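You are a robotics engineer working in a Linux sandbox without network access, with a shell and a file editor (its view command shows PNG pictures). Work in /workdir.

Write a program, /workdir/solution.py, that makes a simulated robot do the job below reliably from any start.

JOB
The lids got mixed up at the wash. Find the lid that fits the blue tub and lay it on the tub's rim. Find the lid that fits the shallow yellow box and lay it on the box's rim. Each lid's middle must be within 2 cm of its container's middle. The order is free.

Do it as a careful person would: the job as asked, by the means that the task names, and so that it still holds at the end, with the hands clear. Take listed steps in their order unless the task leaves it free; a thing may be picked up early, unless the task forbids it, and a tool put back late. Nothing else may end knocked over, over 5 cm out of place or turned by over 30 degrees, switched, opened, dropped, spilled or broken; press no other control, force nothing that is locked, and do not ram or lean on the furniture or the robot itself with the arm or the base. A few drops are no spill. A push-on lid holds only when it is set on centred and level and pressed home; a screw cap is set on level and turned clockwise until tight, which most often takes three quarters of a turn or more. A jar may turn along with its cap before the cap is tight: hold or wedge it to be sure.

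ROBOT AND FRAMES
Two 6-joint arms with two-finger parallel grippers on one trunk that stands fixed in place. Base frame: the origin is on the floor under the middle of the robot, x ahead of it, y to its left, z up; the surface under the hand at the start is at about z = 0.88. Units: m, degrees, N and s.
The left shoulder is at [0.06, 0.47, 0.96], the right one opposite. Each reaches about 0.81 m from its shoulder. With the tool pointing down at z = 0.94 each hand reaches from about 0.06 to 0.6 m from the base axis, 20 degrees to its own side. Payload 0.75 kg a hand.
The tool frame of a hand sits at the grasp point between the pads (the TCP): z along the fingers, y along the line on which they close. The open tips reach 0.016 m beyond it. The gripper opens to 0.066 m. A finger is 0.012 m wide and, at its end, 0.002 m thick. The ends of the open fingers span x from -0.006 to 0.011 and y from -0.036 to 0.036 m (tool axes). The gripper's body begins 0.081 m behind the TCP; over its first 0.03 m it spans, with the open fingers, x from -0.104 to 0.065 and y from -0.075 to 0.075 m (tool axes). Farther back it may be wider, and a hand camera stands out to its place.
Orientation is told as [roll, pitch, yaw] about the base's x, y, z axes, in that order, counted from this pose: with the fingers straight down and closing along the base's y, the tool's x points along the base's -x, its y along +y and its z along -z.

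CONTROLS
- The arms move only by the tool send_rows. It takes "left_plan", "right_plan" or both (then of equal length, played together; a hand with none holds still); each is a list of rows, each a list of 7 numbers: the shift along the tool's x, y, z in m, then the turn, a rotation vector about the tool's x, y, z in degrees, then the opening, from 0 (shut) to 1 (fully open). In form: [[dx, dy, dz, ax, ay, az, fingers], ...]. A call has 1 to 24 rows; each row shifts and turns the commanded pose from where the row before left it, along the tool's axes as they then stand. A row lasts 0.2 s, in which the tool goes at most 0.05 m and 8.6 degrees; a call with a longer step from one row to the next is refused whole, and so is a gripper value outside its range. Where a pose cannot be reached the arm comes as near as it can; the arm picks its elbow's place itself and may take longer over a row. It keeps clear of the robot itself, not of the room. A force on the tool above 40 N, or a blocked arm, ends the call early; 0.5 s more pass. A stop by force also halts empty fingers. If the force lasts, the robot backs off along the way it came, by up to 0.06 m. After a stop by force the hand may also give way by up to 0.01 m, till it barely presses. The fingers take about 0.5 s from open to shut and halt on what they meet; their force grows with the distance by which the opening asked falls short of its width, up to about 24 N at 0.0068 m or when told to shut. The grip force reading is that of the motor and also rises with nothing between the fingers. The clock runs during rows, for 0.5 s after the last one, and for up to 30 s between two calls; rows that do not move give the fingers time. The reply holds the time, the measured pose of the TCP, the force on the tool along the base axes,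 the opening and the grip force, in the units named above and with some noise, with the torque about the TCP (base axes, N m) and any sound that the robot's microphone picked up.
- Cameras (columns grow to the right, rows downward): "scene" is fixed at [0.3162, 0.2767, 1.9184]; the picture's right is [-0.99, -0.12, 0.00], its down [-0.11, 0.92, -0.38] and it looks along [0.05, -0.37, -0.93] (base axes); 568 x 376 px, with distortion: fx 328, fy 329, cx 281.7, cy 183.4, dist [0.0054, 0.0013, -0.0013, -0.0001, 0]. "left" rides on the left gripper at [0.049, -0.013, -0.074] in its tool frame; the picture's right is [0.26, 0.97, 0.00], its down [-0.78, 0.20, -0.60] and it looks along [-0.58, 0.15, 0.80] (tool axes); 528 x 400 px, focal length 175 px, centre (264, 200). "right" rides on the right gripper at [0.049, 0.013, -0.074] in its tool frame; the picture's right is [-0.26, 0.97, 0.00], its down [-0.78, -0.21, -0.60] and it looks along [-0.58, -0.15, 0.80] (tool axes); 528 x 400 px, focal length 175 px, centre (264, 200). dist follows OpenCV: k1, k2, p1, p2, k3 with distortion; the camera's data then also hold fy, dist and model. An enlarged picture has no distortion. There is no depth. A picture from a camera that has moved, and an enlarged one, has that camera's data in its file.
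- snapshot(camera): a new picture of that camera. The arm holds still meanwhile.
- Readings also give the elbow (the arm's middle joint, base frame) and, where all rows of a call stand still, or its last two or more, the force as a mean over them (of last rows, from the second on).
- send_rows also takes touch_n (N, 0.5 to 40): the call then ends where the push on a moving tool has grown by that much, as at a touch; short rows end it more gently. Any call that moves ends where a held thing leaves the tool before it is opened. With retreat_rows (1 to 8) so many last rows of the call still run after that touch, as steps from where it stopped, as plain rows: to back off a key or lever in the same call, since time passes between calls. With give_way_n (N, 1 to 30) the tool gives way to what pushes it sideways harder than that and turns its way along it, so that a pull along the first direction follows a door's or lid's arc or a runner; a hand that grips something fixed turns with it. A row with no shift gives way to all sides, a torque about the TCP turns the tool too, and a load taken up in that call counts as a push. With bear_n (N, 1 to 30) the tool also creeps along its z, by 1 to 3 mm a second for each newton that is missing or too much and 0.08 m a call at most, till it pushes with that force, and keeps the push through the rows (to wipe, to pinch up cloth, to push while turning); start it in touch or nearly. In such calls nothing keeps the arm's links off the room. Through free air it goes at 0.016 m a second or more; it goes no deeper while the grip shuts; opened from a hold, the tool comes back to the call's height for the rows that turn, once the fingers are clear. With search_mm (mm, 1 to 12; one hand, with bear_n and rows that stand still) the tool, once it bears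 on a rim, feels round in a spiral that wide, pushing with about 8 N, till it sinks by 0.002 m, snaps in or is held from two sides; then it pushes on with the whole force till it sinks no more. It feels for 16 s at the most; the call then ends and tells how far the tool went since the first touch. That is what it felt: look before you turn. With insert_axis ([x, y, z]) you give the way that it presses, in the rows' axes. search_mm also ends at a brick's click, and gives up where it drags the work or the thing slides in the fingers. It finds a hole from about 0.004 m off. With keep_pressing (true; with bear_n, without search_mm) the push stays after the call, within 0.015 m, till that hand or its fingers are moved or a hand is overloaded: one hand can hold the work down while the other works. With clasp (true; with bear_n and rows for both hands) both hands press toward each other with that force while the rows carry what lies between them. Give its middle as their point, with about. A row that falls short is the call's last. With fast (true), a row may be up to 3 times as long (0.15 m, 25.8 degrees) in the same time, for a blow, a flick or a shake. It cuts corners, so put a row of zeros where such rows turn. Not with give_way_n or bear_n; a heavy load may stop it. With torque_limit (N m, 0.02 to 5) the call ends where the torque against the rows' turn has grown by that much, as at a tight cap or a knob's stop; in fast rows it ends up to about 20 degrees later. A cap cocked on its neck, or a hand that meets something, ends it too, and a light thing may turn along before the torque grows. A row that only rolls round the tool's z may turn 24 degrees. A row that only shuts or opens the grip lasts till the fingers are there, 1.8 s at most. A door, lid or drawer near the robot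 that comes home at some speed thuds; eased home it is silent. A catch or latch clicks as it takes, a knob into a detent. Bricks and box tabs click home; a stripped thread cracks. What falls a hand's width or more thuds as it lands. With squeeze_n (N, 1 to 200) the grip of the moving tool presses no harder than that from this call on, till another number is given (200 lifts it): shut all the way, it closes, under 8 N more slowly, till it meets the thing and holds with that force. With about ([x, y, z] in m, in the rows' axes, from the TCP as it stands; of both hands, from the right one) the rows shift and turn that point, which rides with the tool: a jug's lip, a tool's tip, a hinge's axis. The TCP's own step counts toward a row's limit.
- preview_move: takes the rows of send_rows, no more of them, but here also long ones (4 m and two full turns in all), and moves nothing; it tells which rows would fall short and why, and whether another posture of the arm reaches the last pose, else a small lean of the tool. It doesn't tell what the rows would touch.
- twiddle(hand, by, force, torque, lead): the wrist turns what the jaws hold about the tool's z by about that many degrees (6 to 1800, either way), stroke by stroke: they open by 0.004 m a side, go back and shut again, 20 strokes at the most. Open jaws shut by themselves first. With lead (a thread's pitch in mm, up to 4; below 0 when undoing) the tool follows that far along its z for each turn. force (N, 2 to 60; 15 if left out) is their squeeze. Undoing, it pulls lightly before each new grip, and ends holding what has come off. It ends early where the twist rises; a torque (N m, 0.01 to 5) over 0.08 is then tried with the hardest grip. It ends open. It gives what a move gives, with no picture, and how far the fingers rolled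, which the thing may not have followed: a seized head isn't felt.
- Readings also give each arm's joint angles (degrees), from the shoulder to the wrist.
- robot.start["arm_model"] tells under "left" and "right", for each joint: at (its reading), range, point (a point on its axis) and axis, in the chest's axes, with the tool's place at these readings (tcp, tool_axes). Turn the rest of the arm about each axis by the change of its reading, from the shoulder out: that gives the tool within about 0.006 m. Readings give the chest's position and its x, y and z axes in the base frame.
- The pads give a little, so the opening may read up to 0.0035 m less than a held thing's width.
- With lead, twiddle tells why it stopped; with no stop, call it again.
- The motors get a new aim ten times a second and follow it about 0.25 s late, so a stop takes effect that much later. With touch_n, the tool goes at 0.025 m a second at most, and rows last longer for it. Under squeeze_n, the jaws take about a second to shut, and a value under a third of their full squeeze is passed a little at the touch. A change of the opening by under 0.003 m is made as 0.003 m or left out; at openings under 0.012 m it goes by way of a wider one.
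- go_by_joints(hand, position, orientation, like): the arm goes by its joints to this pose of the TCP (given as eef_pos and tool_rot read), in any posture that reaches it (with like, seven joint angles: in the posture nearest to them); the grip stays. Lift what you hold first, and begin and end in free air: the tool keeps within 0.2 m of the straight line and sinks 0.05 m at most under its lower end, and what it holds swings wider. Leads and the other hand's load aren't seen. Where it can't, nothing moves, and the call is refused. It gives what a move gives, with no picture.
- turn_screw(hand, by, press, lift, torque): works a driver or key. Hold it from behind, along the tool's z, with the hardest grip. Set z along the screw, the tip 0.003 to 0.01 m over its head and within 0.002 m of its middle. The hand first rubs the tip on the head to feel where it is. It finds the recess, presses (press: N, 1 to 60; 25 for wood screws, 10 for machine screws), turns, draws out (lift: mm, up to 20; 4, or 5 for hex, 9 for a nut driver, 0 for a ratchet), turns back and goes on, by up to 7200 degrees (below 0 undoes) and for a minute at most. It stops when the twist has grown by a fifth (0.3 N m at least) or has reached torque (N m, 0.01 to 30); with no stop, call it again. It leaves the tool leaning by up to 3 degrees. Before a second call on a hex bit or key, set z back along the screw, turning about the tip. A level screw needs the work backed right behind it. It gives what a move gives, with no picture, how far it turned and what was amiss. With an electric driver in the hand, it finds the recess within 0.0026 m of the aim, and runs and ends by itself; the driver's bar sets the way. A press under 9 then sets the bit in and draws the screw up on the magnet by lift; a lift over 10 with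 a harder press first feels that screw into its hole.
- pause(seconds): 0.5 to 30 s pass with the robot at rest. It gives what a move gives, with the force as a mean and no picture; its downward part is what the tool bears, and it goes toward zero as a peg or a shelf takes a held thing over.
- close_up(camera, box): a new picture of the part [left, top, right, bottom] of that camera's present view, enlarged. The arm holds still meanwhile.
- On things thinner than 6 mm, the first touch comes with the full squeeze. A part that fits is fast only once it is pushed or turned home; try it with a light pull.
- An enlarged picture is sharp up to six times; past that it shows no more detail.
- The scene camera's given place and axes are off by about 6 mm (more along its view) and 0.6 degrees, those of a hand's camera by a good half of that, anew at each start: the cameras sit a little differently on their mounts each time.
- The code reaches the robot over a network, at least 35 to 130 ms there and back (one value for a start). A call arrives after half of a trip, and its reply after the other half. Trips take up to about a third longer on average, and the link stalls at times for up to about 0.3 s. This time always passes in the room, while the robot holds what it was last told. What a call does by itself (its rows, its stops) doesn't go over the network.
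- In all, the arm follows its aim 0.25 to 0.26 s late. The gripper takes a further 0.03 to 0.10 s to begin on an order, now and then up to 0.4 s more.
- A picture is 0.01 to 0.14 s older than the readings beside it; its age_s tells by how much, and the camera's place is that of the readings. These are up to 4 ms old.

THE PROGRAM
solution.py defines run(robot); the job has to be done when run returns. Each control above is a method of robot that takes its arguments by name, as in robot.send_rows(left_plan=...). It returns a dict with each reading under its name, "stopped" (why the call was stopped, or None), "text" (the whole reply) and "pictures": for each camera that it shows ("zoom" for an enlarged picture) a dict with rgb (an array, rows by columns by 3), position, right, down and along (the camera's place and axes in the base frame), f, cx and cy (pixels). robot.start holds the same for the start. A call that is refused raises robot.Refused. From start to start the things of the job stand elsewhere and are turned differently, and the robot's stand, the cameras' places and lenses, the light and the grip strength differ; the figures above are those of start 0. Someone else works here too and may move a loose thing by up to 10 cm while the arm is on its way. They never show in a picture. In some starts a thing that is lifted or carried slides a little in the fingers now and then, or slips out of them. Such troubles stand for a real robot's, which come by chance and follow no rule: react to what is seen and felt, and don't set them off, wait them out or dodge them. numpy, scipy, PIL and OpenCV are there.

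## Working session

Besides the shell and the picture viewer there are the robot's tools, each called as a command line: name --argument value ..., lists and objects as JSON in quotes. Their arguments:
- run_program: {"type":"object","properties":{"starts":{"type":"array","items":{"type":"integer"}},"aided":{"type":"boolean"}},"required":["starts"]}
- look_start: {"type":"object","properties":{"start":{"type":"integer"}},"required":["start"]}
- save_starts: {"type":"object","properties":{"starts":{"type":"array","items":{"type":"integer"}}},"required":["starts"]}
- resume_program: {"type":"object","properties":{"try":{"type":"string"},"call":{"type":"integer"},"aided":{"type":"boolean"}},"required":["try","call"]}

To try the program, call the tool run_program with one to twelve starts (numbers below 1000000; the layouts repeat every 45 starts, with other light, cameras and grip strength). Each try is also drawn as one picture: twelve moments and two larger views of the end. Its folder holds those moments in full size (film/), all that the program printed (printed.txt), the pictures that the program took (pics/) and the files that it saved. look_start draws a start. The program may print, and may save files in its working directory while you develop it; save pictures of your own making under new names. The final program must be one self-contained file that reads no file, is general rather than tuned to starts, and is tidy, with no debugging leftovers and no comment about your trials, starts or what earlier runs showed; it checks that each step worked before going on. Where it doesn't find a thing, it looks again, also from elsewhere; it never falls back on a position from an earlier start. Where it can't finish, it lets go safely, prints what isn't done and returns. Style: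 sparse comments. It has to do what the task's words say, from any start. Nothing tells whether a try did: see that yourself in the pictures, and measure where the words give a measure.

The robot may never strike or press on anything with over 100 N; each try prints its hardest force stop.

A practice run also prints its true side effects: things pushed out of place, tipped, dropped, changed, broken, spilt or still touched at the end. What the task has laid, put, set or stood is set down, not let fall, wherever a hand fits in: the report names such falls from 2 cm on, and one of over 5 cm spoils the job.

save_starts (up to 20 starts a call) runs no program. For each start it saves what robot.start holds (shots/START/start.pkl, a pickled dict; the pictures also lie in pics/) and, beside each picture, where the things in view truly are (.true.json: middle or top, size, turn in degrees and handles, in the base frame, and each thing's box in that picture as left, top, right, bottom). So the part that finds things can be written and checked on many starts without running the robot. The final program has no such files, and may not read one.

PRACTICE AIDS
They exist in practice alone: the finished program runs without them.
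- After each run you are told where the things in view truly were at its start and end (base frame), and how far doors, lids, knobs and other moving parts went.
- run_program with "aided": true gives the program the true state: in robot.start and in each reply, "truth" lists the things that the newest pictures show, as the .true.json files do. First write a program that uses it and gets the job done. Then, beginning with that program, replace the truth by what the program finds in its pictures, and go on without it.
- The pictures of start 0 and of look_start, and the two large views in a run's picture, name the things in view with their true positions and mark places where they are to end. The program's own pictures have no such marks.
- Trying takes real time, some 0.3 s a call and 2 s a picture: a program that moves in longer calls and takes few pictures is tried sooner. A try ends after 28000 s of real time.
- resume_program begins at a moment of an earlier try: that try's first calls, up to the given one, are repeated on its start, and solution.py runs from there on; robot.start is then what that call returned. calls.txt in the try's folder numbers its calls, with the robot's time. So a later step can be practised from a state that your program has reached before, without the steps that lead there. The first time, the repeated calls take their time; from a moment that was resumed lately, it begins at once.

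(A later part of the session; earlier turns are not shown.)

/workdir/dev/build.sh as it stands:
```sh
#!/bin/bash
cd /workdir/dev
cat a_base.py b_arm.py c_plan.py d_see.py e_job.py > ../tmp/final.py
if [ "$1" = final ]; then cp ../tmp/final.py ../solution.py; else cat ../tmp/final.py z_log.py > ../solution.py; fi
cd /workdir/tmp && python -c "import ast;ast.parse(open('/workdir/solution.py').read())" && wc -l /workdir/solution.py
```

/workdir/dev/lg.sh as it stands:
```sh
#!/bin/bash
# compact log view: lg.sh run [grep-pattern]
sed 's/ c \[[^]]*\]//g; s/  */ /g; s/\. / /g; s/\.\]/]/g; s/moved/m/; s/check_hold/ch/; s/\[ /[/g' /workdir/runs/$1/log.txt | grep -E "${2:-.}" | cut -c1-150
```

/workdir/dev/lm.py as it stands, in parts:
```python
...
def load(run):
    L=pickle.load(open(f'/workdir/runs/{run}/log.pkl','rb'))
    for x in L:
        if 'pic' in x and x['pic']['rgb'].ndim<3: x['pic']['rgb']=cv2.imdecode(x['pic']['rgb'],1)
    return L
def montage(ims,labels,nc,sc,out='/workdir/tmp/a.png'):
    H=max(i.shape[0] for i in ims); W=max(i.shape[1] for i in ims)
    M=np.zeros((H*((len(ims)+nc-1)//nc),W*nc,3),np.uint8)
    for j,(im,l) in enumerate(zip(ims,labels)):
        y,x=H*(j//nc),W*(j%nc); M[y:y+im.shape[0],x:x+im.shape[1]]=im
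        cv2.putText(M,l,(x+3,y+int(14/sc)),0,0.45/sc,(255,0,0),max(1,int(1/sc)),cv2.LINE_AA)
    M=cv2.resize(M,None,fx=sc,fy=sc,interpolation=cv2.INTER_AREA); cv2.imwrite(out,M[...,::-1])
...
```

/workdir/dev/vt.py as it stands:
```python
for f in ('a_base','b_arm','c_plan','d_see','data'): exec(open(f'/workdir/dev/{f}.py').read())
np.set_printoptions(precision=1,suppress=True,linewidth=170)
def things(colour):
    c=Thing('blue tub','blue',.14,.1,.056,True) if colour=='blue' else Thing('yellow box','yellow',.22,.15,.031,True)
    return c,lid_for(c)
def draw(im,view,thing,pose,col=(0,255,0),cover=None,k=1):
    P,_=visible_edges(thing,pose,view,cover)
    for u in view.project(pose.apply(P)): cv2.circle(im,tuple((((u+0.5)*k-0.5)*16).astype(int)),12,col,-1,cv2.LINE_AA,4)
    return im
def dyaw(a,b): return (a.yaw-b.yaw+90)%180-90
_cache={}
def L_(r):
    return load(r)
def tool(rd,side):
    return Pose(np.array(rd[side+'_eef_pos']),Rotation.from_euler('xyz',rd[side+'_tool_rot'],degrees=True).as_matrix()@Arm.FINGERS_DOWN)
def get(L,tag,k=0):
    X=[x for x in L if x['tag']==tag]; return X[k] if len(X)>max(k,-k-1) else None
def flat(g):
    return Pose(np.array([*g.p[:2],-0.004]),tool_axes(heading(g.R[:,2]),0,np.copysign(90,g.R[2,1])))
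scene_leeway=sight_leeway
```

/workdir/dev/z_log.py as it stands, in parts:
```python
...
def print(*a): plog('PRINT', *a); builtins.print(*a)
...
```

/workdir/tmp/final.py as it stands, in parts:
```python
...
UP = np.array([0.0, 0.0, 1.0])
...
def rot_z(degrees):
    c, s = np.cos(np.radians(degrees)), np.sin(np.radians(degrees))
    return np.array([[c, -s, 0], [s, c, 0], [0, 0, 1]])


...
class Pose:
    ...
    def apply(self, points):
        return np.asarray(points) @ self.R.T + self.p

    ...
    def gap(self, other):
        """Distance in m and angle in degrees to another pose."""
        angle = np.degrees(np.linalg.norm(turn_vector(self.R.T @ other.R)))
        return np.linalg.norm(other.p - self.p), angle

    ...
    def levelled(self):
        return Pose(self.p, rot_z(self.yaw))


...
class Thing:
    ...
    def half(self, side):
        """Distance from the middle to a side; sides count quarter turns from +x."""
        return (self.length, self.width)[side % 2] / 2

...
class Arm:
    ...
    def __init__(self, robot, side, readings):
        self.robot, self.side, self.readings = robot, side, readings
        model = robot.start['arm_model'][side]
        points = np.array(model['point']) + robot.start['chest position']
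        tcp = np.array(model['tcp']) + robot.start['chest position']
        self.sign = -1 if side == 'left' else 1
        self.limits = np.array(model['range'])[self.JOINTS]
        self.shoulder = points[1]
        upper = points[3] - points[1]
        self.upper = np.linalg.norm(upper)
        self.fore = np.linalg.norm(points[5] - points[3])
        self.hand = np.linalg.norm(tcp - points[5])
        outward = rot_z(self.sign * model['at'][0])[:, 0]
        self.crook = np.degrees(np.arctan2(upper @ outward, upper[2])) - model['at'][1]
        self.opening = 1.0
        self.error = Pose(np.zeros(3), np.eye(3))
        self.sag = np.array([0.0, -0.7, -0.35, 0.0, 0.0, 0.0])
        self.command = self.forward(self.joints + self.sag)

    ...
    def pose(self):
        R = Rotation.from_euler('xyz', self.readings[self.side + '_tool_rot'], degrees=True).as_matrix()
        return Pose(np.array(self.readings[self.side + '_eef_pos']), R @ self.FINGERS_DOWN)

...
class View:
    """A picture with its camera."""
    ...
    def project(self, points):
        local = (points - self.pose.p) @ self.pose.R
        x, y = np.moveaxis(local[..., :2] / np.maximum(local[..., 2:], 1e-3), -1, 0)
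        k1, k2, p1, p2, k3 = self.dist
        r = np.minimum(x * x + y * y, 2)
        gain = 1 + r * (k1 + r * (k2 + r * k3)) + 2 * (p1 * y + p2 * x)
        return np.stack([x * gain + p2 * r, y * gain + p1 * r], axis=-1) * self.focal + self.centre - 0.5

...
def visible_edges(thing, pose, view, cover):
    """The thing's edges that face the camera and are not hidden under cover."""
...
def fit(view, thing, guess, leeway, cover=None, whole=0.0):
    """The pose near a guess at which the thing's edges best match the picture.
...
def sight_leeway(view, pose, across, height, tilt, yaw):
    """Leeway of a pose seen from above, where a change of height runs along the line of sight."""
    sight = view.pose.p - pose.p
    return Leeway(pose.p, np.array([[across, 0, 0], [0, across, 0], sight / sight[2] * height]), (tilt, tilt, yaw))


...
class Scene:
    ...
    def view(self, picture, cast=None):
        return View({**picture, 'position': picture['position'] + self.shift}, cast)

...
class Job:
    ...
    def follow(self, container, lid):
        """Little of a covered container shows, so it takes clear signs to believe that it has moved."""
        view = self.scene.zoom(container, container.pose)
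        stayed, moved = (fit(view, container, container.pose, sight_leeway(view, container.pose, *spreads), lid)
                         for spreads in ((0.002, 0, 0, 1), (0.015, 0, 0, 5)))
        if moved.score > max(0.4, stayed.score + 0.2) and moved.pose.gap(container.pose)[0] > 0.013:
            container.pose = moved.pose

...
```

run_program --starts '[44,482,483,484,490,477,485,450,454,459,463,470]'

```text
start 44: the program ran to its end; ended at 145 s after 139 calls; force stops 0; side effects: none; picture: runs/041_start44/film.png
truly, at the start (base frame, m): blue tub lid middle [0.42, 0.22, 1.009], turned -180.0 degrees; blue tub middle [0.364, 0.059, 0.908], turned 119.0 degrees; yellow food box lid middle [0.48, -0.45, 1.009], turned 90.0 degrees; yellow food box middle [0.56, -0.22, 1.006], turned 180.0 degrees; sugar pot middle [0.42, 0.22, 0.942], turned 90.0 degrees; mixing bowl middle [0.56, -0.22, 0.935], turned 90.0 degrees
truly, at the end (base frame, m): blue tub lid middle [0.365, 0.06, 0.936], turned 122.0 degrees; blue tub middle [0.364, 0.059, 0.908], turned 119.0 degrees; yellow food box lid middle [0.559, -0.22, 1.022], turned 180.0 degrees; yellow food box middle [0.56, -0.22, 1.006], turned 180.0 degrees; sugar pot lid middle [0.355, -0.65, 0.915], turned 90.0 degrees; measuring cup middle [0.48, -0.45, 0.943], turned 90.0 degrees
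truly, parts that move: calculator clear key slides from 0 (shut) to 2 (open) mm: -0 at the start, -0 to -0 on the way, -0 at the end; calculator zero key slides from 0 (shut) to 2 (open) mm: -0 at the start, -0 to -0 on the way, -0 at the end; calculator divide key slides from 0 (shut) to 2 (open) mm: -0 at the start, -0 to -0 on the way, -0 at the end; calculator equals key slides from 0 (shut) to 2 (open) mm: -0 at the start, -0 to -0 on the way, -0 at the end; calculator two key slides from 0 (shut) to 2 (open) mm: -0 at the start, -0 to -0 on the way, -0 at the end; calculator one key slides from 0 (shut) to 2 (open) mm: -0 at the start, -0 to -0 on the way, -0 at the end; calculator three key slides from 0 (shut) to 2 (open) mm: -0 at the start, -0 to -0 on the way, -0 at the end; calculator plus key slides from 0 (shut) to 2 (open) mm: -0 at the start, -0 to -0 on the way, -0 at the end

start 482: the program ran to its end; ended at 150 s after 136 calls; force stops 0; side effects: none; picture: runs/041_start482/film.png
truly, at the start (base frame, m): blue tub lid middle [0.52, 0.32, 1.009], turned -180.0 degrees; blue tub middle [0.595, 0.062, 0.908], turned 4.0 degrees; yellow food box lid middle [0.58, -0.35, 1.009], turned 90.0 degrees; yellow food box middle [0.66, -0.12, 1.006], turned 180.0 degrees; measuring cup middle [0.58, -0.35, 0.943], turned 90.0 degrees
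truly, at the end (base frame, m): blue tub lid middle [0.564, 0.058, 0.939], turned -176.0 degrees; blue tub middle [0.595, 0.062, 0.908], turned 4.0 degrees; yellow food box lid middle [0.66, -0.119, 1.022], turned 0.0 degrees; yellow food box middle [0.661, -0.12, 1.006], turned 180.0 degrees; sugar pot lid middle [0.52, -0.504, 0.915], turned 90.0 degrees
truly, parts that move: calculator clear key slides from 0 (shut) to 2 (open) mm: -0 at the start, -0 to -0 on the way, -0 at the end; calculator zero key slides from 0 (shut) to 2 (open) mm: -0 at the start, -0 to -0 on the way, -0 at the end; calculator divide key slides from 0 (shut) to 2 (open) mm: -0 at the start, -0 to -0 on the way, -0 at the end; calculator two key slides from 0 (shut) to 2 (open) mm: -0 at the start, -0 to -0 on the way, -0 at the end; calculator one key slides from 0 (shut) to 2 (open) mm: -0 at the start, -0 to -0 on the way, -0 at the end; calculator three key slides from 0 (shut) to 2 (open) mm: -0 at the start, -0 to -0 on the way, -0 at the end; calculator five key slides from 0 (shut) to 2 (open) mm: -0 at the start, -0 to -0 on the way, -0 at the end; calculator four key slides from 0 (shut) to 2 (open) mm: -0 at the start, -0 to -0 on the way, -0 at the end

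start 483: the program ran to its end; ended at 159 s after 148 calls; force stops 0; side effects: none; picture: runs/041_start483/film.png
truly, at the start (base frame, m): blue tub lid middle [0.42, 0.22, 1.009], turned -180.0 degrees; blue tub middle [0.373, -0.029, 0.908], turned 97.0 degrees; yellow food box lid middle [0.48, -0.45, 1.009], turned 90.0 degrees; yellow food box middle [0.56, -0.22, 1.006], turned 180.0 degrees; mixing bowl middle [0.56, -0.22, 0.935], turned 90.0 degrees; sugar pot middle [0.42, 0.22, 0.942], turned 90.0 degrees; measuring cup middle [0.48, -0.45, 0.943], turned 90.0 degrees
truly, at the end (base frame, m): blue tub lid middle [0.376, -0.028, 0.936], turned 98.0 degrees; blue tub middle [0.373, -0.029, 0.908], turned 97.0 degrees; yellow food box lid middle [0.564, -0.221, 1.022], turned -180.0 degrees; yellow food box middle [0.56, -0.22, 1.006], turned 180.0 degrees; sugar pot lid middle [0.42, -0.612, 0.915], turned 90.0 degrees; measuring cup middle [0.48, -0.45, 0.943], turned 90.0 degrees
truly, parts that move: calculator equals key slides from 0 (shut) to 2 (open) mm: -0 at the start, -0 to -0 on the way, -0 at the end; calculator divide key slides from 0 (shut) to 2 (open) mm: -0 at the start, -0 to -0 on the way, -0 at the end; calculator zero key slides from 0 (shut) to 2 (open) mm: -0 at the start, -0 to -0 on the way, -0 at the end; calculator clear key slides from 0 (shut) to 2 (open) mm: -0 at the start, -0 to -0 on the way, -0 at the end; calculator plus key slides from 0 (shut) to 2 (open) mm: -0 at the start, -0 to -0 on the way, -0 at the end; calculator three key slides from 0 (shut) to 2 (open) mm: -0 at the start, -0 to -0 on the way, -0 at the end; calculator two key slides from 0 (shut) to 2 (open) mm: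 -0 at the start, -0 to -0 on the way, -0 at the end; calculator one key slides from 0 (shut) to 2 (open) mm: -0 at the start, -0 to -0 on the way, -0 at the end

start 484: the program ran to its end; ended at 164 s after 148 calls; force stops 0; side effects: none; picture: runs/041_start484/film.png
truly, at the start (base frame, m): blue tub lid middle [0.42, 0.22, 1.009], turned -180.0 degrees; blue tub middle [0.479, 0.074, 0.908], turned -59.0 degrees; yellow food box lid middle [0.48, -0.45, 1.009], turned 90.0 degrees; yellow food box middle [0.56, -0.22, 1.006], turned 180.0 degrees; sugar pot middle [0.42, 0.22, 0.942], turned 90.0 degrees; mixing bowl middle [0.56, -0.22, 0.935], turned 90.0 degrees; measuring cup middle [0.48, -0.45, 0.943], turned 90.0 degrees; calculator equals key middle [0.62, 0.087, 0.899], slid to -0.0 (shut 0.0, open 0.002); calculator divide key middle [0.625, 0.11, 0.899], slid to -0.0 (shut 0.0, open 0.002); mug middle [0.617, 0.216, 0.936], turned -85.0 degrees; calculator zero key middle [0.63, 0.134, 0.899], slid to -0.0 (shut 0.0, open 0.002); calculator plus key middle [0.643, 0.082, 0.899], slid to -0.0 (shut 0.0, open 0.002); calculator three key middle [0.648, 0.106, 0.899], slid to -0.0 (shut 0.0, open 0.002); calculator two key middle [0.653, 0.129, 0.899], slid to -0.0 (shut 0.0, open 0.002)
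truly, at the end (base frame, m): blue tub lid middle [0.478, 0.074, 0.936], turned -59.0 degrees; blue tub middle [0.479, 0.074, 0.908], turned -59.0 degrees; yellow food box lid middle [0.56, -0.217, 1.022], turned -179.0 degrees; yellow food box middle [0.56, -0.22, 1.006], turned -180.0 degrees; sugar pot lid middle [0.42, -0.698, 0.915], turned 90.0 degrees; measuring cup middle [0.48, -0.45, 0.943], turned 90.0 degrees
truly, parts that move: calculator equals key slides from 0 (shut) to 2 (open) mm: -0 at the start, -0 to -0 on the way, -0 at the end; calculator divide key slides from 0 (shut) to 2 (open) mm: -0 at the start, -0 to -0 on the way, -0 at the end; calculator zero key slides from 0 (shut) to 2 (open) mm: -0 at the start, -0 to -0 on the way, -0 at the end; calculator plus key slides from 0 (shut) to 2 (open) mm: -0 at the start, -0 to -0 on the way, -0 at the end; calculator three key slides from 0 (shut) to 2 (open) mm: -0 at the start, -0 to -0 on the way, -0 at the end; calculator two key slides from 0 (shut) to 2 (open) mm: -0 at the start, -0 to -0 on the way, -0 at the end; calculator one key slides from 0 (shut) to 2 (open) mm: -0 at the start, -0 to -0 on the way, -0 at the end; calculator four key slides from 0 (shut) to 2 (open) mm: -0 at the start, -0 to -0 on the way, -0 at the end

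start 490: the program ran to its end; ended at 169 s after 150 calls; force stops 0; side effects: none; picture: runs/041_start490/film.png
truly, at the start (base frame, m): blue tub lid middle [0.52, 0.32, 1.009], turned -180.0 degrees; blue tub middle [0.481, 0.122, 0.908], turned 22.0 degrees; yellow food box lid middle [0.58, -0.35, 1.009], turned 90.0 degrees; yellow food box middle [0.66, -0.12, 1.006], turned 180.0 degrees; mixing bowl middle [0.66, -0.12, 0.935], turned 90.0 degrees; measuring cup middle [0.58, -0.35, 0.943], turned 90.0 degrees
truly, at the end (base frame, m): blue tub lid middle [0.483, 0.122, 0.936], turned -157.0 degrees; blue tub middle [0.482, 0.122, 0.908], turned 22.0 degrees; yellow food box lid middle [0.66, -0.123, 1.022], turned -1.0 degrees; yellow food box middle [0.66, -0.12, 1.006], turned -180.0 degrees; sugar pot lid middle [0.52, -0.479, 0.915], turned 90.0 degrees
truly, parts that move: calculator divide key slides from 0 (shut) to 2 (open) mm: -0 at the start, -0 to -0 on the way, -0 at the end; calculator equals key slides from 0 (shut) to 2 (open) mm: -0 at the start, -0 to -0 on the way, -0 at the end; calculator two key slides from 0 (shut) to 2 (open) mm: -0 at the start, -0 to -0 on the way, -0 at the end; calculator three key slides from 0 (shut) to 2 (open) mm: -0 at the start, -0 to -0 on the way, -0 at the end; calculator plus key slides from 0 (shut) to 2 (open) mm: -0 at the start, -0 to -0 on the way, -0 at the end; calculator five key slides from 0 (shut) to 2 (open) mm: -0 at the start, -0 to -0 on the way, -0 at the end; calculator six key slides from 0 (shut) to 2 (open) mm: -0 at the start, -0 to -0 on the way, -0 at the end; calculator minus key slides from 0 (shut) to 2 (open) mm: -0 at the start,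 -0 to -0 on the way, -0 at the end

start 477: the program ran to its end; ended at 148 s after 145 calls; force stops 0; side effects: none; picture: runs/041_start477/film.png
truly, at the start (base frame, m): blue tub lid middle [0.42, 0.17, 1.009], turned -180.0 degrees; blue tub middle [0.463, -0.011, 0.908], turned -168.0 degrees; yellow food box lid middle [0.48, -0.5, 1.009], turned 90.0 degrees; yellow food box middle [0.56, -0.27, 1.006], turned 180.0 degrees; measuring cup middle [0.48, -0.5, 0.943], turned 90.0 degrees; mixing bowl middle [0.56, -0.27, 0.935], turned 90.0 degrees; sugar pot middle [0.42, 0.17, 0.942], turned 90.0 degrees; mug middle [0.617, 0.166, 0.936], turned -85.0 degrees; top counter drawer middle [0.543, 0.399, 0.744], slid to 0.0 (shut 0.0, open 0.46)
truly, at the end (base frame, m): blue tub lid middle [0.463, -0.011, 0.936], turned -167.0 degrees; blue tub middle [0.463, -0.011, 0.908], turned -168.0 degrees; yellow food box lid middle [0.56, -0.267, 1.022], turned -180.0 degrees; yellow food box middle [0.56, -0.27, 1.006], turned 180.0 degrees; sugar pot lid middle [0.42, -0.662, 0.915], turned 90.0 degrees; measuring cup middle [0.48, -0.5, 0.943], turned 90.0 degrees
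truly, parts that move: top counter drawer slides from 0 (shut) to 460 (open) mm: 0 at the start, 0 to 0 on the way, 0 at the end; calculator clear key slides from 0 (shut) to 2 (open) mm: -0 at the start, -0 to -0 on the way, -0 at the end; calculator zero key slides from 0 (shut) to 2 (open) mm: -0 at the start, -0 to -0 on the way, -0 at the end; calculator divide key slides from 0 (shut) to 2 (open) mm: -0 at the start, -0 to -0 on the way, -0 at the end; calculator equals key slides from 0 (shut) to 2 (open) mm: -0 at the start, -0 to -0 on the way, -0 at the end; calculator one key slides from 0 (shut) to 2 (open) mm: -0 at the start, -0 to -0 on the way, -0 at the end; calculator two key slides from 0 (shut) to 2 (open) mm: -0 at the start, -0 to -0 on the way, -0 at the end; calculator three key slides from 0 (shut) to 2 (open) mm: -0 at the start, -0 to -0 on the way, -0 at the end

start 485: the program ran to its end; ended at 155 s after 138 calls; force stops 0; side effects: none; picture: runs/041_start485/film.png
truly, at the start (base frame, m): blue tub lid middle [0.42, 0.27, 1.009], turned -180.0 degrees; blue tub middle [0.381, 0.13, 0.908], turned -78.0 degrees; yellow food box lid middle [0.48, -0.4, 1.009], turned 90.0 degrees; yellow food box middle [0.56, -0.17, 1.006], turned 180.0 degrees; sugar pot middle [0.42, 0.27, 0.942], turned 90.0 degrees; measuring cup middle [0.48, -0.4, 0.943], turned 90.0 degrees; mixing bowl middle [0.56, -0.17, 0.935], turned 90.0 degrees; calculator equals key middle [0.62, 0.137, 0.899], slid to -0.0 (shut 0.0, open 0.002); calculator divide key middle [0.625, 0.16, 0.899], slid to -0.0 (shut 0.0, open 0.002); calculator zero key middle [0.63, 0.184, 0.899], slid to -0.0 (shut 0.0, open 0.002); calculator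 plus key middle [0.643, 0.132, 0.899], slid to -0.0 (shut 0.0, open 0.002); mug middle [0.617, 0.266, 0.936], turned -85.0 degrees; calculator three key middle [0.648, 0.156, 0.899], slid to -0.0 (shut 0.0, open 0.002)
truly, at the end (base frame, m): blue tub lid middle [0.385, 0.127, 0.936], turned 105.0 degrees; blue tub middle [0.385, 0.129, 0.908], turned -78.0 degrees; yellow food box lid middle [0.559, -0.172, 1.022], turned 180.0 degrees; yellow food box middle [0.56, -0.17, 1.006], turned 180.0 degrees; sugar pot lid middle [0.475, -0.6, 0.915], turned 90.0 degrees; measuring cup middle [0.48, -0.4, 0.943], turned 90.0 degrees
truly, parts that move: calculator equals key slides from 0 (shut) to 2 (open) mm: -0 at the start, -0 to -0 on the way, -0 at the end; calculator divide key slides from 0 (shut) to 2 (open) mm: -0 at the start, -0 to -0 on the way, -0 at the end; calculator zero key slides from 0 (shut) to 2 (open) mm: -0 at the start, -0 to -0 on the way, -0 at the end; calculator plus key slides from 0 (shut) to 2 (open) mm: -0 at the start, -0 to -0 on the way, -0 at the end; calculator three key slides from 0 (shut) to 2 (open) mm: -0 at the start, -0 to -0 on the way, -0 at the end; calculator two key slides from 0 (shut) to 2 (open) mm: -0 at the start, -0 to -0 on the way, -0 at the end; calculator one key slides from 0 (shut) to 2 (open) mm: -0 at the start, -0 to -0 on the way, -0 at the end; calculator clear key slides from 0 (shut) to 2 (open) mm: -0 at the start, -0 to -0 on the way, -0 at the end

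start 450: the program ran to its end; ended at 148 s after 142 calls; force stops 0; side effects: none; picture: runs/041_start450/film.png
truly, at the start (base frame, m): blue tub lid middle [0.42, 0.27, 1.009], turned -180.0 degrees; blue tub middle [0.395, 0.11, 0.908], turned -160.0 degrees; yellow food box lid middle [0.48, -0.4, 1.009], turned 90.0 degrees; yellow food box middle [0.56, -0.17, 1.006], turned 180.0 degrees; sugar pot middle [0.42, 0.27, 0.942], turned 90.0 degrees; mixing bowl middle [0.56, -0.17, 0.935], turned 90.0 degrees; measuring cup middle [0.48, -0.4, 0.943], turned 90.0 degrees; calculator equals key middle [0.62, 0.137, 0.899], slid to -0.0 (shut 0.0, open 0.002); calculator divide key middle [0.625, 0.16, 0.899], slid to -0.0 (shut 0.0, open 0.002); calculator zero key middle [0.63, 0.184, 0.899], slid to -0.0 (shut 0.0, open 0.002); calculator plus key middle [0.643, 0.132, 0.899], slid to -0.0 (shut 0.0, open 0.002); mug middle [0.617, 0.266, 0.936], turned -85.0 degrees; calculator three key middle [0.648, 0.156, 0.899], slid to -0.0 (shut 0.0, open 0.002)
truly, at the end (base frame, m): blue tub lid middle [0.396, 0.11, 0.936], turned -158.0 degrees; blue tub middle [0.395, 0.11, 0.908], turned -160.0 degrees; yellow food box lid middle [0.56, -0.167, 1.022], turned -180.0 degrees; yellow food box middle [0.56, -0.17, 1.006], turned 180.0 degrees; sugar pot lid middle [0.453, -0.6, 0.915], turned 90.0 degrees; measuring cup middle [0.48, -0.4, 0.943], turned 90.0 degrees
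truly, parts that move: calculator equals key slides from 0 (shut) to 2 (open) mm: -0 at the start, -0 to -0 on the way, -0 at the end; calculator divide key slides from 0 (shut) to 2 (open) mm: -0 at the start, -0 to -0 on the way, -0 at the end; calculator zero key slides from 0 (shut) to 2 (open) mm: -0 at the start, -0 to -0 on the way, -0 at the end; calculator plus key slides from 0 (shut) to 2 (open) mm: -0 at the start, -0 to -0 on the way, -0 at the end; calculator three key slides from 0 (shut) to 2 (open) mm: -0 at the start, -0 to -0 on the way, -0 at the end; calculator one key slides from 0 (shut) to 2 (open) mm: -0 at the start, -0 to -0 on the way, -0 at the end; calculator two key slides from 0 (shut) to 2 (open) mm: -0 at the start, -0 to -0 on the way, -0 at the end; calculator four key slides from 0 (shut) to 2 (open) mm: -0 at the start, -0 to -0 on the way, -0 at the end

start 454: the program ran to its end; ended at 161 s after 148 calls; force stops 0; side effects: none; picture: runs/041_start454/film.png
truly, at the start (base frame, m): blue tub lid middle [0.42, 0.17, 1.009], turned -180.0 degrees; blue tub middle [0.351, -0.001, 0.908], turned 110.0 degrees; yellow food box lid middle [0.48, -0.5, 1.009], turned 90.0 degrees; yellow food box middle [0.56, -0.27, 1.006], turned -180.0 degrees; mixing bowl middle [0.56, -0.27, 0.935], turned 90.0 degrees; sugar pot middle [0.42, 0.17, 0.942], turned 90.0 degrees; measuring cup middle [0.48, -0.5, 0.943], turned 90.0 degrees
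truly, at the end (base frame, m): blue tub lid middle [0.351, 0.0, 0.936], turned 111.0 degrees; blue tub middle [0.351, -0.001, 0.908], turned 110.0 degrees; yellow food box lid middle [0.56, -0.272, 1.022], turned 180.0 degrees; yellow food box middle [0.56, -0.27, 1.006], turned -180.0 degrees; measuring cup middle [0.48, -0.5, 0.943], turned 90.0 degrees; sugar pot lid middle [0.42, -0.741, 0.915], turned 90.0 degrees
truly, parts that move: calculator clear key slides from 0 (shut) to 2 (open) mm: -0 at the start, -0 to -0 on the way, -0 at the end; calculator zero key slides from 0 (shut) to 2 (open) mm: -0 at the start, -0 to -0 on the way, -0 at the end; calculator divide key slides from 0 (shut) to 2 (open) mm: -0 at the start, -0 to -0 on the way, -0 at the end; calculator equals key slides from 0 (shut) to 2 (open) mm: -0 at the start, -0 to -0 on the way, -0 at the end; calculator one key slides from 0 (shut) to 2 (open) mm: -0 at the start, -0 to -0 on the way, -0 at the end; calculator two key slides from 0 (shut) to 2 (open) mm: -0 at the start, -0 to -0 on the way, -0 at the end; calculator three key slides from 0 (shut) to 2 (open) mm: -0 at the start, -0 to -0 on the way, -0 at the end; calculator five key slides from 0 (shut) to 2 (open) mm: -0 at the start, -0 to -0 on the way, -0 at the end

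start 459: the program ran to its end; ended at 148 s after 141 calls; force stops 0; side effects: none; picture: runs/041_start459/film.png
truly, at the start (base frame, m): blue tub lid middle [0.42, 0.27, 1.009], turned -180.0 degrees; blue tub middle [0.406, 0.038, 0.908], turned 173.0 degrees; yellow food box lid middle [0.48, -0.4, 1.009], turned 90.0 degrees; yellow food box middle [0.56, -0.17, 1.006], turned -180.0 degrees; sugar pot middle [0.42, 0.27, 0.942], turned 90.0 degrees; mixing bowl middle [0.56, -0.17, 0.935], turned 90.0 degrees; calculator equals key middle [0.62, 0.137, 0.899], slid to -0.0 (shut 0.0, open 0.002); calculator divide key middle [0.625, 0.161, 0.899], slid to -0.0 (shut 0.0, open 0.002); calculator plus key middle [0.643, 0.132, 0.899], slid to -0.0 (shut 0.0, open 0.002); calculator zero key middle [0.63, 0.184, 0.899], slid to -0.0 (shut 0.0, open 0.002); sugar pot lid middle [0.42, -0.537, 0.915], turned 90.0 degrees; calculator three key middle [0.648, 0.156, 0.899], slid to -0.0 (shut 0.0, open 0.002)
truly, at the end (base frame, m): blue tub lid middle [0.405, 0.037, 0.936], turned 173.0 degrees; blue tub middle [0.406, 0.038, 0.908], turned 173.0 degrees; yellow food box lid middle [0.56, -0.168, 1.022], turned -179.0 degrees; yellow food box middle [0.56, -0.17, 1.006], turned -180.0 degrees; sugar pot lid middle [0.42, -0.537, 0.915], turned 90.0 degrees; measuring cup middle [0.48, -0.4, 0.943], turned 90.0 degrees
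truly, parts that move: calculator equals key slides from 0 (shut) to 2 (open) mm: -0 at the start, -0 to -0 on the way, -0 at the end; calculator divide key slides from 0 (shut) to 2 (open) mm: -0 at the start, -0 to -0 on the way, -0 at the end; calculator plus key slides from 0 (shut) to 2 (open) mm: -0 at the start, -0 to -0 on the way, -0 at the end; calculator zero key slides from 0 (shut) to 2 (open) mm: -0 at the start, -0 to -0 on the way, -0 at the end; calculator three key slides from 0 (shut) to 2 (open) mm: -0 at the start, -0 to -0 on the way, -0 at the end; calculator clear key slides from 0 (shut) to 2 (open) mm: -0 at the start, -0 to -0 on the way, -0 at the end; calculator two key slides from 0 (shut) to 2 (open) mm: -0 at the start, -0 to -0 on the way, -0 at the end; calculator one key slides from 0 (shut) to 2 (open) mm: -0 at the start, -0 to -0 on the way, -0 at the end

start 463: the program ran to its end; ended at 152 s after 146 calls; force stops 0; side effects: none; picture: runs/041_start463/film.png
truly, at the start (base frame, m): blue tub lid middle [0.47, 0.17, 1.009], turned -180.0 degrees; blue tub middle [0.417, -0.031, 0.908], turned -57.0 degrees; yellow food box lid middle [0.53, -0.5, 1.009], turned 90.0 degrees; yellow food box middle [0.61, -0.27, 1.006], turned 180.0 degrees; sugar pot middle [0.47, 0.17, 0.942], turned 90.0 degrees; mixing bowl middle [0.61, -0.27, 0.935], turned 90.0 degrees; measuring cup middle [0.53, -0.5, 0.943], turned 90.0 degrees; top counter drawer middle [0.593, 0.399, 0.744], slid to 0.0 (shut 0.0, open 0.46); mug middle [0.667, 0.166, 0.936], turned -85.0 degrees
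truly, at the end (base frame, m): blue tub lid middle [0.414, -0.032, 0.936], turned 122.0 degrees; blue tub middle [0.417, -0.031, 0.908], turned -57.0 degrees; yellow food box lid middle [0.612, -0.269, 1.022], turned 180.0 degrees; yellow food box middle [0.61, -0.27, 1.006], turned -180.0 degrees; sugar pot lid middle [0.409, -0.7, 0.915], turned 90.0 degrees; measuring cup middle [0.53, -0.5, 0.943], turned 90.0 degrees
truly, parts that move: top counter drawer slides from 0 (shut) to 460 (open) mm: 0 at the start, 0 to 0 on the way, 0 at the end; calculator clear key slides from 0 (shut) to 2 (open) mm: -0 at the start, -0 to -0 on the way, -0 at the end; calculator zero key slides from 0 (shut) to 2 (open) mm: -0 at the start, -0 to -0 on the way, -0 at the end; calculator divide key slides from 0 (shut) to 2 (open) mm: -0 at the start, -0 to -0 on the way, -0 at the end; calculator equals key slides from 0 (shut) to 2 (open) mm: -0 at the start, -0 to -0 on the way, -0 at the end; calculator two key slides from 0 (shut) to 2 (open) mm: -0 at the start, -0 to -0 on the way, -0 at the end; calculator one key slides from 0 (shut) to 2 (open) mm: -0 at the start, -0 to -0 on the way, -0 at the end; calculator three key slides from 0 (shut) to 2 (open) mm: -0 at the start, -0 to -0 on the way, -0 at the end

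start 470: the program ran to its end; ended at 153 s after 146 calls; force stops 0; side effects: none; picture: runs/041_start470/film.png
truly, at the start (base frame, m): blue tub lid middle [0.42, 0.27, 1.009], turned -180.0 degrees; blue tub middle [0.42, 0.018, 0.908], turned -5.0 degrees; yellow food box lid middle [0.48, -0.4, 1.009], turned 90.0 degrees; yellow food box middle [0.56, -0.17, 1.006], turned -180.0 degrees; sugar pot middle [0.42, 0.27, 0.942], turned 90.0 degrees; mixing bowl middle [0.56, -0.17, 0.935], turned 90.0 degrees; calculator equals key middle [0.62, 0.137, 0.899], slid to -0.0 (shut 0.0, open 0.002); calculator divide key middle [0.625, 0.161, 0.899], slid to -0.0 (shut 0.0, open 0.002); calculator zero key middle [0.63, 0.184, 0.899], slid to -0.0 (shut 0.0, open 0.002); mug middle [0.617, 0.267, 0.936], turned -85.0 degrees; calculator plus key middle [0.643, 0.132, 0.899], slid to -0.0 (shut 0.0, open 0.002); calculator clear key middle [0.635, 0.208, 0.899], slid to -0.0 (shut 0.0, open 0.002); calculator three key middle [0.648, 0.156, 0.899], slid to -0.0 (shut 0.0, open 0.002)
truly, at the end (base frame, m): blue tub lid middle [0.42, 0.019, 0.936], turned 174.0 degrees; blue tub middle [0.42, 0.018, 0.908], turned -5.0 degrees; yellow food box lid middle [0.559, -0.17, 1.022], turned -180.0 degrees; yellow food box middle [0.56, -0.17, 1.006], turned -180.0 degrees; sugar pot lid middle [0.455, -0.6, 0.915], turned 90.0 degrees; measuring cup middle [0.48, -0.4, 0.943], turned 90.0 degrees
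truly, parts that move: calculator equals key slides from 0 (shut) to 2 (open) mm: -0 at the start, -0 to -0 on the way, -0 at the end; calculator divide key slides from 0 (shut) to 2 (open) mm: -0 at the start, -0 to -0 on the way, -0 at the end; calculator zero key slides from 0 (shut) to 2 (open) mm: -0 at the start, -0 to -0 on the way, -0 at the end; calculator plus key slides from 0 (shut) to 2 (open) mm: -0 at the start, -0 to -0 on the way, -0 at the end; calculator clear key slides from 0 (shut) to 2 (open) mm: -0 at the start, -0 to -0 on the way, -0 at the end; calculator three key slides from 0 (shut) to 2 (open) mm: -0 at the start, -0 to -0 on the way, -0 at the end; calculator one key slides from 0 (shut) to 2 (open) mm: -0 at the start, -0 to -0 on the way, -0 at the end; calculator two key slides from 0 (shut) to 2 (open) mm: -0 at the start, -0 to -0 on the way, -0 at the end
```

```bash
cd /workdir/runs; cp ../solution.py ../tmp/final_041.py; for r in 041_*; do echo "$r: $(cat $r/printed.txt | tr '\n' '|')"; done; cut -d' ' -f1-4 041_start482/calls.txt | sed -n '48,66p;120,136p' | tr '\n' ';'
```

```text
041_start44: 
041_start450: 
041_start454: 
041_start459: 
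041_start463: 
041_start470: 
041_start477: 
041_start482: 
041_start483: 
041_start484: 
041_start485: 
041_start490: 
48 49.0 s close_up;49 50.1 s send_rows;50 50.2 s close_up;51 51.3 s send_rows;52 51.5 s close_up;53 51.7 s close_up;54 53.8 s send_rows;55 55.2 s send_rows;56 57.2 s send_rows;57 58.2 s send_rows;58 62.1 s go_by_joints;59 62.9 s send_rows;60 63.0 s close_up;61 64.3 s close_up;62 64.7 s snapshot;63 66.3 s close_up;64 67.5 s close_up;65 68.8 s close_up;66 70.6 s close_up;120 132.8 s send_rows;121 133.6 s send_rows;122 136.2 s send_rows;123 136.3 s close_up;124 137.2 s send_rows;125 137.3 s close_up;126 138.7 s send_rows;127 140.7 s send_rows;128 141.5 s send_rows;129 144.1 s go_by_joints;130 145.3 s send_rows;131 145.4 s close_up;132 146.5 s close_up;133 146.8 s close_up;134 148.0 s close_up;135 148.3 s close_up;136 149.4 s close_up;
```

View /workdir/runs/041_start482/film.png

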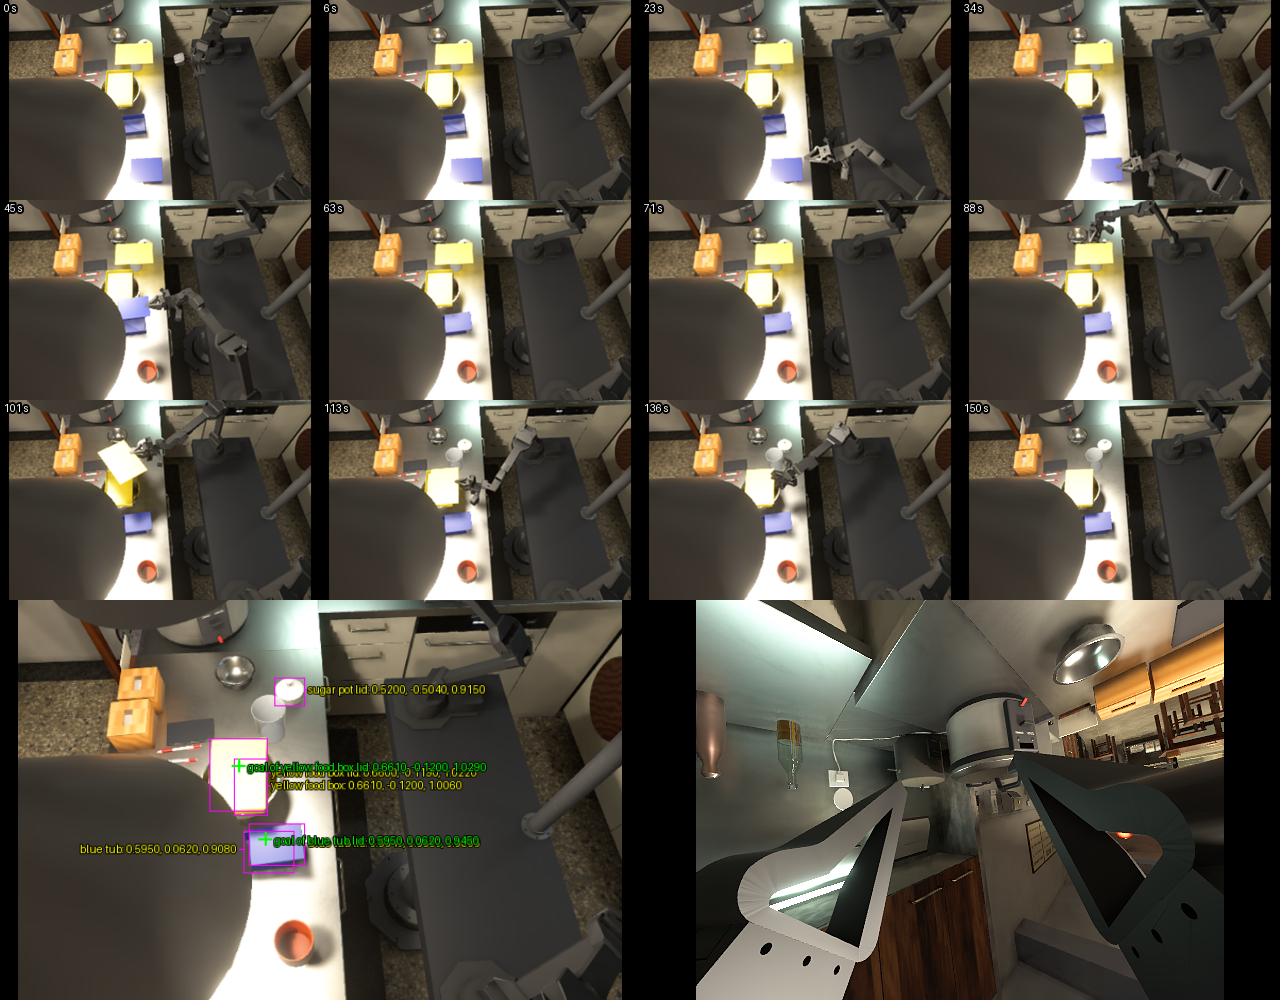

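```bash
cd /workdir/dev; ./build.sh
```

```text
1266 /workdir/solution.py
```

run_program --starts '[482]' --aided true

```text
start 482: the program ran to its end; ended at 147 s after 129 calls; force stops 0; side effects: none; picture: runs/042_start482/film.png
truly, at the start (base frame, m): blue tub lid middle [0.52, 0.32, 1.009], turned -180.0 degrees; blue tub middle [0.595, 0.062, 0.908], turned 4.0 degrees; yellow food box lid middle [0.58, -0.35, 1.009], turned 90.0 degrees; yellow food box middle [0.66, -0.12, 1.006], turned 180.0 degrees; measuring cup middle [0.58, -0.35, 0.943], turned 90.0 degrees
truly, at the end (base frame, m): blue tub lid middle [0.562, 0.06, 0.939], turned -176.0 degrees; blue tub middle [0.595, 0.062, 0.908], turned 4.0 degrees; yellow food box lid middle [0.66, -0.118, 1.022], turned 0.0 degrees; yellow food box middle [0.662, -0.12, 1.006], turned 180.0 degrees; sugar pot lid middle [0.52, -0.504, 0.915], turned 90.0 degrees
truly, parts that move: calculator clear key slides from 0 (shut) to 2 (open) mm: -0 at the start, -0 to -0 on the way, -0 at the end; calculator zero key slides from 0 (shut) to 2 (open) mm: -0 at the start, -0 to -0 on the way, -0 at the end; calculator divide key slides from 0 (shut) to 2 (open) mm: -0 at the start, -0 to -0 on the way, -0 at the end; calculator two key slides from 0 (shut) to 2 (open) mm: -0 at the start, -0 to -0 on the way, -0 at the end; calculator one key slides from 0 (shut) to 2 (open) mm: -0 at the start, -0 to -0 on the way, -0 at the end; calculator three key slides from 0 (shut) to 2 (open) mm: -0 at the start, -0 to -0 on the way, -0 at the end; calculator five key slides from 0 (shut) to 2 (open) mm: -0 at the start, -0 to -0 on the way, -0 at the end; calculator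 four key slides from 0 (shut) to 2 (open) mm: -0 at the start, -0 to -0 on the way, -0 at the end
```

```bash
cd /workdir/dev; ./lg.sh 042_start482 | head -26; python - <<'E'
exec(open('/workdir/dev/vt.py').read())
L=load('042_start482'); ims=[];ls=[]
idx=[i for i,x in enumerate(L) if x['fits'] and 'blue' in x['fits'][0]['name']]
print([(i,L[i]['tag'][-22:]) for i in idx])
E
```

```text
 #13 take/approach/place_tool/sv lidb s0.61 u0.73 m [-8.8 -3.4 -17.3] 1.8 err [-7 9 -5] 
 #14 take/place_tool/sv lidb s0.62 u0.69 m [-1.5 -1.8 11.7] 2.1 err [-5 6 5] 
 shut attempt/bring/take left w 0.007 E [-6 -10.5 8 ] 2.0 t 37.5
 #16 aim/ch lidb s0.98 u0.87 m [3.7 -0.6 1.3] 1.0 err [3 9 13] rel [-122 3 183] y1 t1
 grip [1 8]
 #17 aim/seen_past blub s0.41 u0.59 m [0.9 -0.7 0 ] 0.0 err [2 9 0] 
 #18 lower/ch lidb s0.61 u0.70 m [-2.7 0.7 -0.5] 0.5 err [4 11 12] rel [-35 -1 48] y1 t10
 grip [0 0]
 #19 lower/gauge/sv blub s0.37 u0.52 m [4.2 -1.1 8.6] 1.4 err [-5 8 2] 
 #20 lower/ch lidb s0.61 u0.71 m [0.5 0.7 -0.1] 0.7 err [4 8 4] rel [-33 0 36] y0 t10
 grip [-1 -0]
 #21 lower/ch lidb s0.60 u0.69 m [-0.1 0.5 -0.3] 0.5 err [5 10 3] rel [-32 0 24] y0 t10
 grip [1 0]
 #22 lower/ch lidb s0.61 u0.70 m [-0.2 0.2 -0.1] 0.2 err [5 10 4] rel [-32 0 16] y0 t10
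 grip [0 0]
 off [-0.8 -1 -1.6] y-0.3 t0.1
 #23 seen_past blub s0.25 u0.51 m [0.4 -0.6 0 ] 0.1 err [2 9 0] 
 #24 miss lidb s0.65 u0.71 m [-1.7 -0.7 0.8] 1.4 err [4 8 -0] rel [-33 0 7] y0 t2
 #24 miss blub s0.23 u0.26 BAD m [-7.2 0.9 0.1] 0.1 err [-35 8 6] rel [-33 0 7] y0 t2
 #24 miss lidb s0.62 u0.74 m [-1.6 -0.6 1.2] 20.9 err [4 8 0] rel [-33 0 7] y0 t2
 #24 miss lidb s0.47 u0.63 m [-2.7 -3.1 1.6] 3.0 err [3 6 1] rel [-33 0 7] y0 t2
 #24 miss lidb s0.61 u0.74 m [-1.7 -0.5 1.5] 22.6 err [4 8 0] rel [-33 0 7] y0 t2
 #24 miss lidb s0.62 u0.74 m [-1.7 -0 2.5] 20.5 err [3 9 2] rel [-33 0 7] y0 t2
 #25 miss/follow blub s0.30 u0.63 m [0.6 -0.4 0 ] 0.1 err [2 9 0] rel [-33 0 7] y0 t2
 #25 miss/follow blub s0.65 u0.82 m [-28.1 -2.9 0 ] 0.2 err [-27 6 0] rel [-33 0 7] y0 t2
 #33 take/approach/place_tool/sv lidy s0.66 u0.87 m [0.9 16.8 20.3] 5.1 err [7 7 7] 
[(1, 'attempt/search'), (2, 'attempt/search'), (3, 'attempt/search'), (4, 'attempt/search'), (5, 'attempt/search'), (13, 'vey/hand_fit/hand_view'), (14, 'vey/hand_fit/hand_view'), (16, 't/bring/aim/check_hold'), (17, 'pt/bring/aim/seen_past'), (18, 'hover/hover/check_hold'), (19, 'vey/hand_fit/hand_view'), (20, 'hover/hover/check_hold'), (21, 'hover/hover/check_hold'), (22, 'hover/hover/check_hold'), (23, 'ttempt/bring/seen_past'), (24, 'attempt/miss'), (25, 'attempt/miss/follow'), (52, 'unfinished/miss'), (53, 'unfinished/miss/follow')]
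```

```bash
cd /workdir/dev; python - <<'E'
exec(open('/workdir/dev/vt.py').read())
L=load('042_start482'); x=L[25]; c,l=things('blue'); ims=[x['pic']['rgb'].copy()]
from dataclasses import replace
lid=replace(l,pose=Pose(*L[24]['fits'][0]['pose']).levelled())
for f in x['fits']:
    v=View({**x['pic'],'position':f['cam']},f['cast']); ims.append(draw(x['pic']['rgb'].copy(),v,c,Pose(*f['pose']),cover=lid))
montage(ims,['raw','stayed','moved'],3,0.9)
E
```

```text
(no output)
```

View /workdir/tmp/a.png

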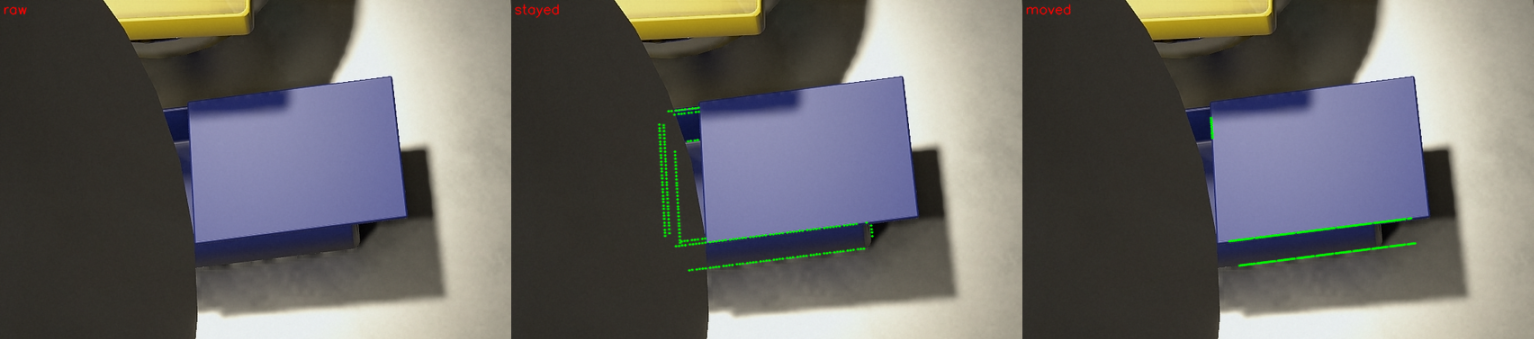

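```bash
cd /workdir/dev; cat > t36.py <<'E'
exec(open('/workdir/dev/vt.py').read())
from multiprocessing import Pool
def vislen(thing,pose,view,cover):
    P,_=visible_edges(thing,pose,view,cover)
    if len(P)<20: return 0
    d=np.linalg.norm(np.diff(view.project(pose.apply(P)),axis=0),axis=1); 
    sc=view.focal[0]/np.linalg.norm(view.pose.p-pose.p)
    return np.percentile(d,50)*len(P)/sc
def feats(v,c,l,pose):
    s,m=(fit(v,c,pose,sight_leeway(v,pose,*sp),l) for sp in ((0.002,0,0,1),(0.015,0,0,5)))
    return [s.score,s.support,vislen(c,s.pose,v,l),m.score,m.support,vislen(c,m.pose,v,l),m.pose.gap(pose)[0]],m.pose
def one(r):
    out=[]; L=load(r); rng=np.random.default_rng(int(r.split('start')[1])+int(r[:3])*1000)
    for i,x in enumerate(L):
        if not x['fits'] or not x['tag']=='attempt/miss/follow' or not L[i-1]['tag'].endswith('miss'): continue
        f=x['fits'][0]; col='blue' if 'blue' in f['name'] else 'yellow'; c,l=things(col)
        if L[i-1]['fits'][0]['score']<0.4: continue
        l.pose=Pose(*L[i-1]['fits'][0]['pose']).levelled(); P=Pose(*f['guess'])
        off=np.linalg.norm((l.pose.p-P.p)[:2])
        V=lambda rgb:View({**x['pic'],'rgb':rgb,'position':f['cam']},f['cast'])
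        v=V(x['pic']['rgb'])
        out.append(('null',r,i,col,off,*feats(v,c,l,P)[0],0))
        for k in range(2):
            d=(P.p-l.pose.p)*[1,1,0] if off>0.015 and k==0 else rot_z(rng.uniform(0,360))[:,0]
            d=d/np.linalg.norm(d); d=rot_z(rng.normal(0,20))@d
            ext=np.abs(d@P.R[:,0])*c.half(0)+np.abs(d@P.R[:,1])*c.half(1)-rng.uniform(0.005,0.035); e=np.cross(UP,d)
            poly=v.project(np.array([P.p+d*ext+e*.3,P.p+d*ext-e*.3,P.p+d*.4-e*.3,P.p+d*.4+e*.3]))
            im=x['pic']['rgb'].copy(); cv2.fillConvexPoly(im,poly.astype(np.int32),(55,52,48),cv2.LINE_AA)
            out.append(('occl',r,i,col,off,*feats(V(im),c,l,P)[0],0))
        for k in range(2):
            # believed place: under the lid (dragged by a push) or anywhere (moved with its lid)
            if k==0 and off>0.015: B=Pose(np.array([*l.pose.p[:2],P.p[2]]),P.R); kind='drag'
            else: B=P+rot_z(rng.uniform(0,360))[:,0]*rng.uniform(0.017,0.04); kind='move'
            F,mp=feats(v,c,l,B); out.append((kind,r,i,col,off,*F,mp.gap(P)[0]))
    return out
if __name__=='__main__':
    rs=sorted(os.path.basename(os.path.dirname(p)) for p in glob.glob('/workdir/runs/0[34]*/log.pkl'))
    R=sum(Pool(6).map(one,rs),[]); pickle.dump(R,open('/workdir/tmp/follow.pkl','wb')); print(len(R))
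E
nproc; time OMP_NUM_THREADS=1 OPENBLAS_NUM_THREADS=1 python t36.py
cat > t37.py <<'E'
import pickle,numpy as np
R=pickle.load(open('/workdir/tmp/follow.pkl','rb'))
K=np.array([x[0] for x in R]); A=np.array([x[4:] for x in R]); off,ss,su,sl,ms,mu,ml,gap,err=A.T
base=(ms>np.maximum(.4,ss+.2))&(gap>.013)
good=(ss>.17)&(su>.42)
rules={'now':base,'notgood':base&~good,'sup+.2':base&(mu>su+.2),'sup+.25':base&(mu>su+.25),'sup+.3':base&(mu>su+.3),'len1.2':base&(ms*ml>1.2*ss*sl),'len1.5':base&(ms*ml>1.5*ss*sl),'len2':base&(ms*ml>2*ss*sl),
 'len+.05':base&(ms*ml>ss*sl+.05),'len+.1':base&(ms*ml>ss*sl+.1),'onlylen.1':(gap>.013)&(ms>.4)&(ms*ml>ss*sl+.1),'onlylen.05':(gap>.013)&(ms>.4)&(ms*ml>ss*sl+.05)}
print({k:int((K==k).sum()) for k in ('null','occl','drag','move')})
for n,r in rules.items():
    print('%-10s'%n,'false: null',(r&(K=='null')).sum(),'occl',(r&(K=='occl')).sum(),'| right: drag',(r&(K=='drag')&(err<.012)).sum(),'move',(r&(K=='move')&(err<.012)).sum(),'| wrong place',(r&((K=='drag')|(K=='move'))&(err>=.012)).sum())
E
python t37.py
```

```text
2
785
{'null': 157, 'occl': 314, 'drag': 74, 'move': 240}
now        false: null 1 occl 16 | right: drag 4 move 168 | wrong place 16
notgood    false: null 0 occl 0 | right: drag 0 move 119 | wrong place 9
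sup+.2     false: null 0 occl 4 | right: drag 2 move 117 | wrong place 13
sup+.25    false: null 0 occl 0 | right: drag 1 move 104 | wrong place 13
sup+.3     false: null 0 occl 0 | right: drag 0 move 90 | wrong place 13
len1.2     false: null 0 occl 5 | right: drag 4 move 159 | wrong place 16
len1.5     false: null 0 occl 3 | right: drag 4 move 147 | wrong place 14
len2       false: null 0 occl 0 | right: drag 4 move 123 | wrong place 13
len+.05    false: null 0 occl 5 | right: drag 4 move 151 | wrong place 16
len+.1     false: null 0 occl 4 | right: drag 4 move 127 | wrong place 13
onlylen.1  false: null 0 occl 4 | right: drag 4 move 130 | wrong place 15
onlylen.05 false: null 0 occl 6 | right: drag 4 move 155 | wrong place 19
real	1m41.181s
user	3m14.638s
sys	0m3.453s
```

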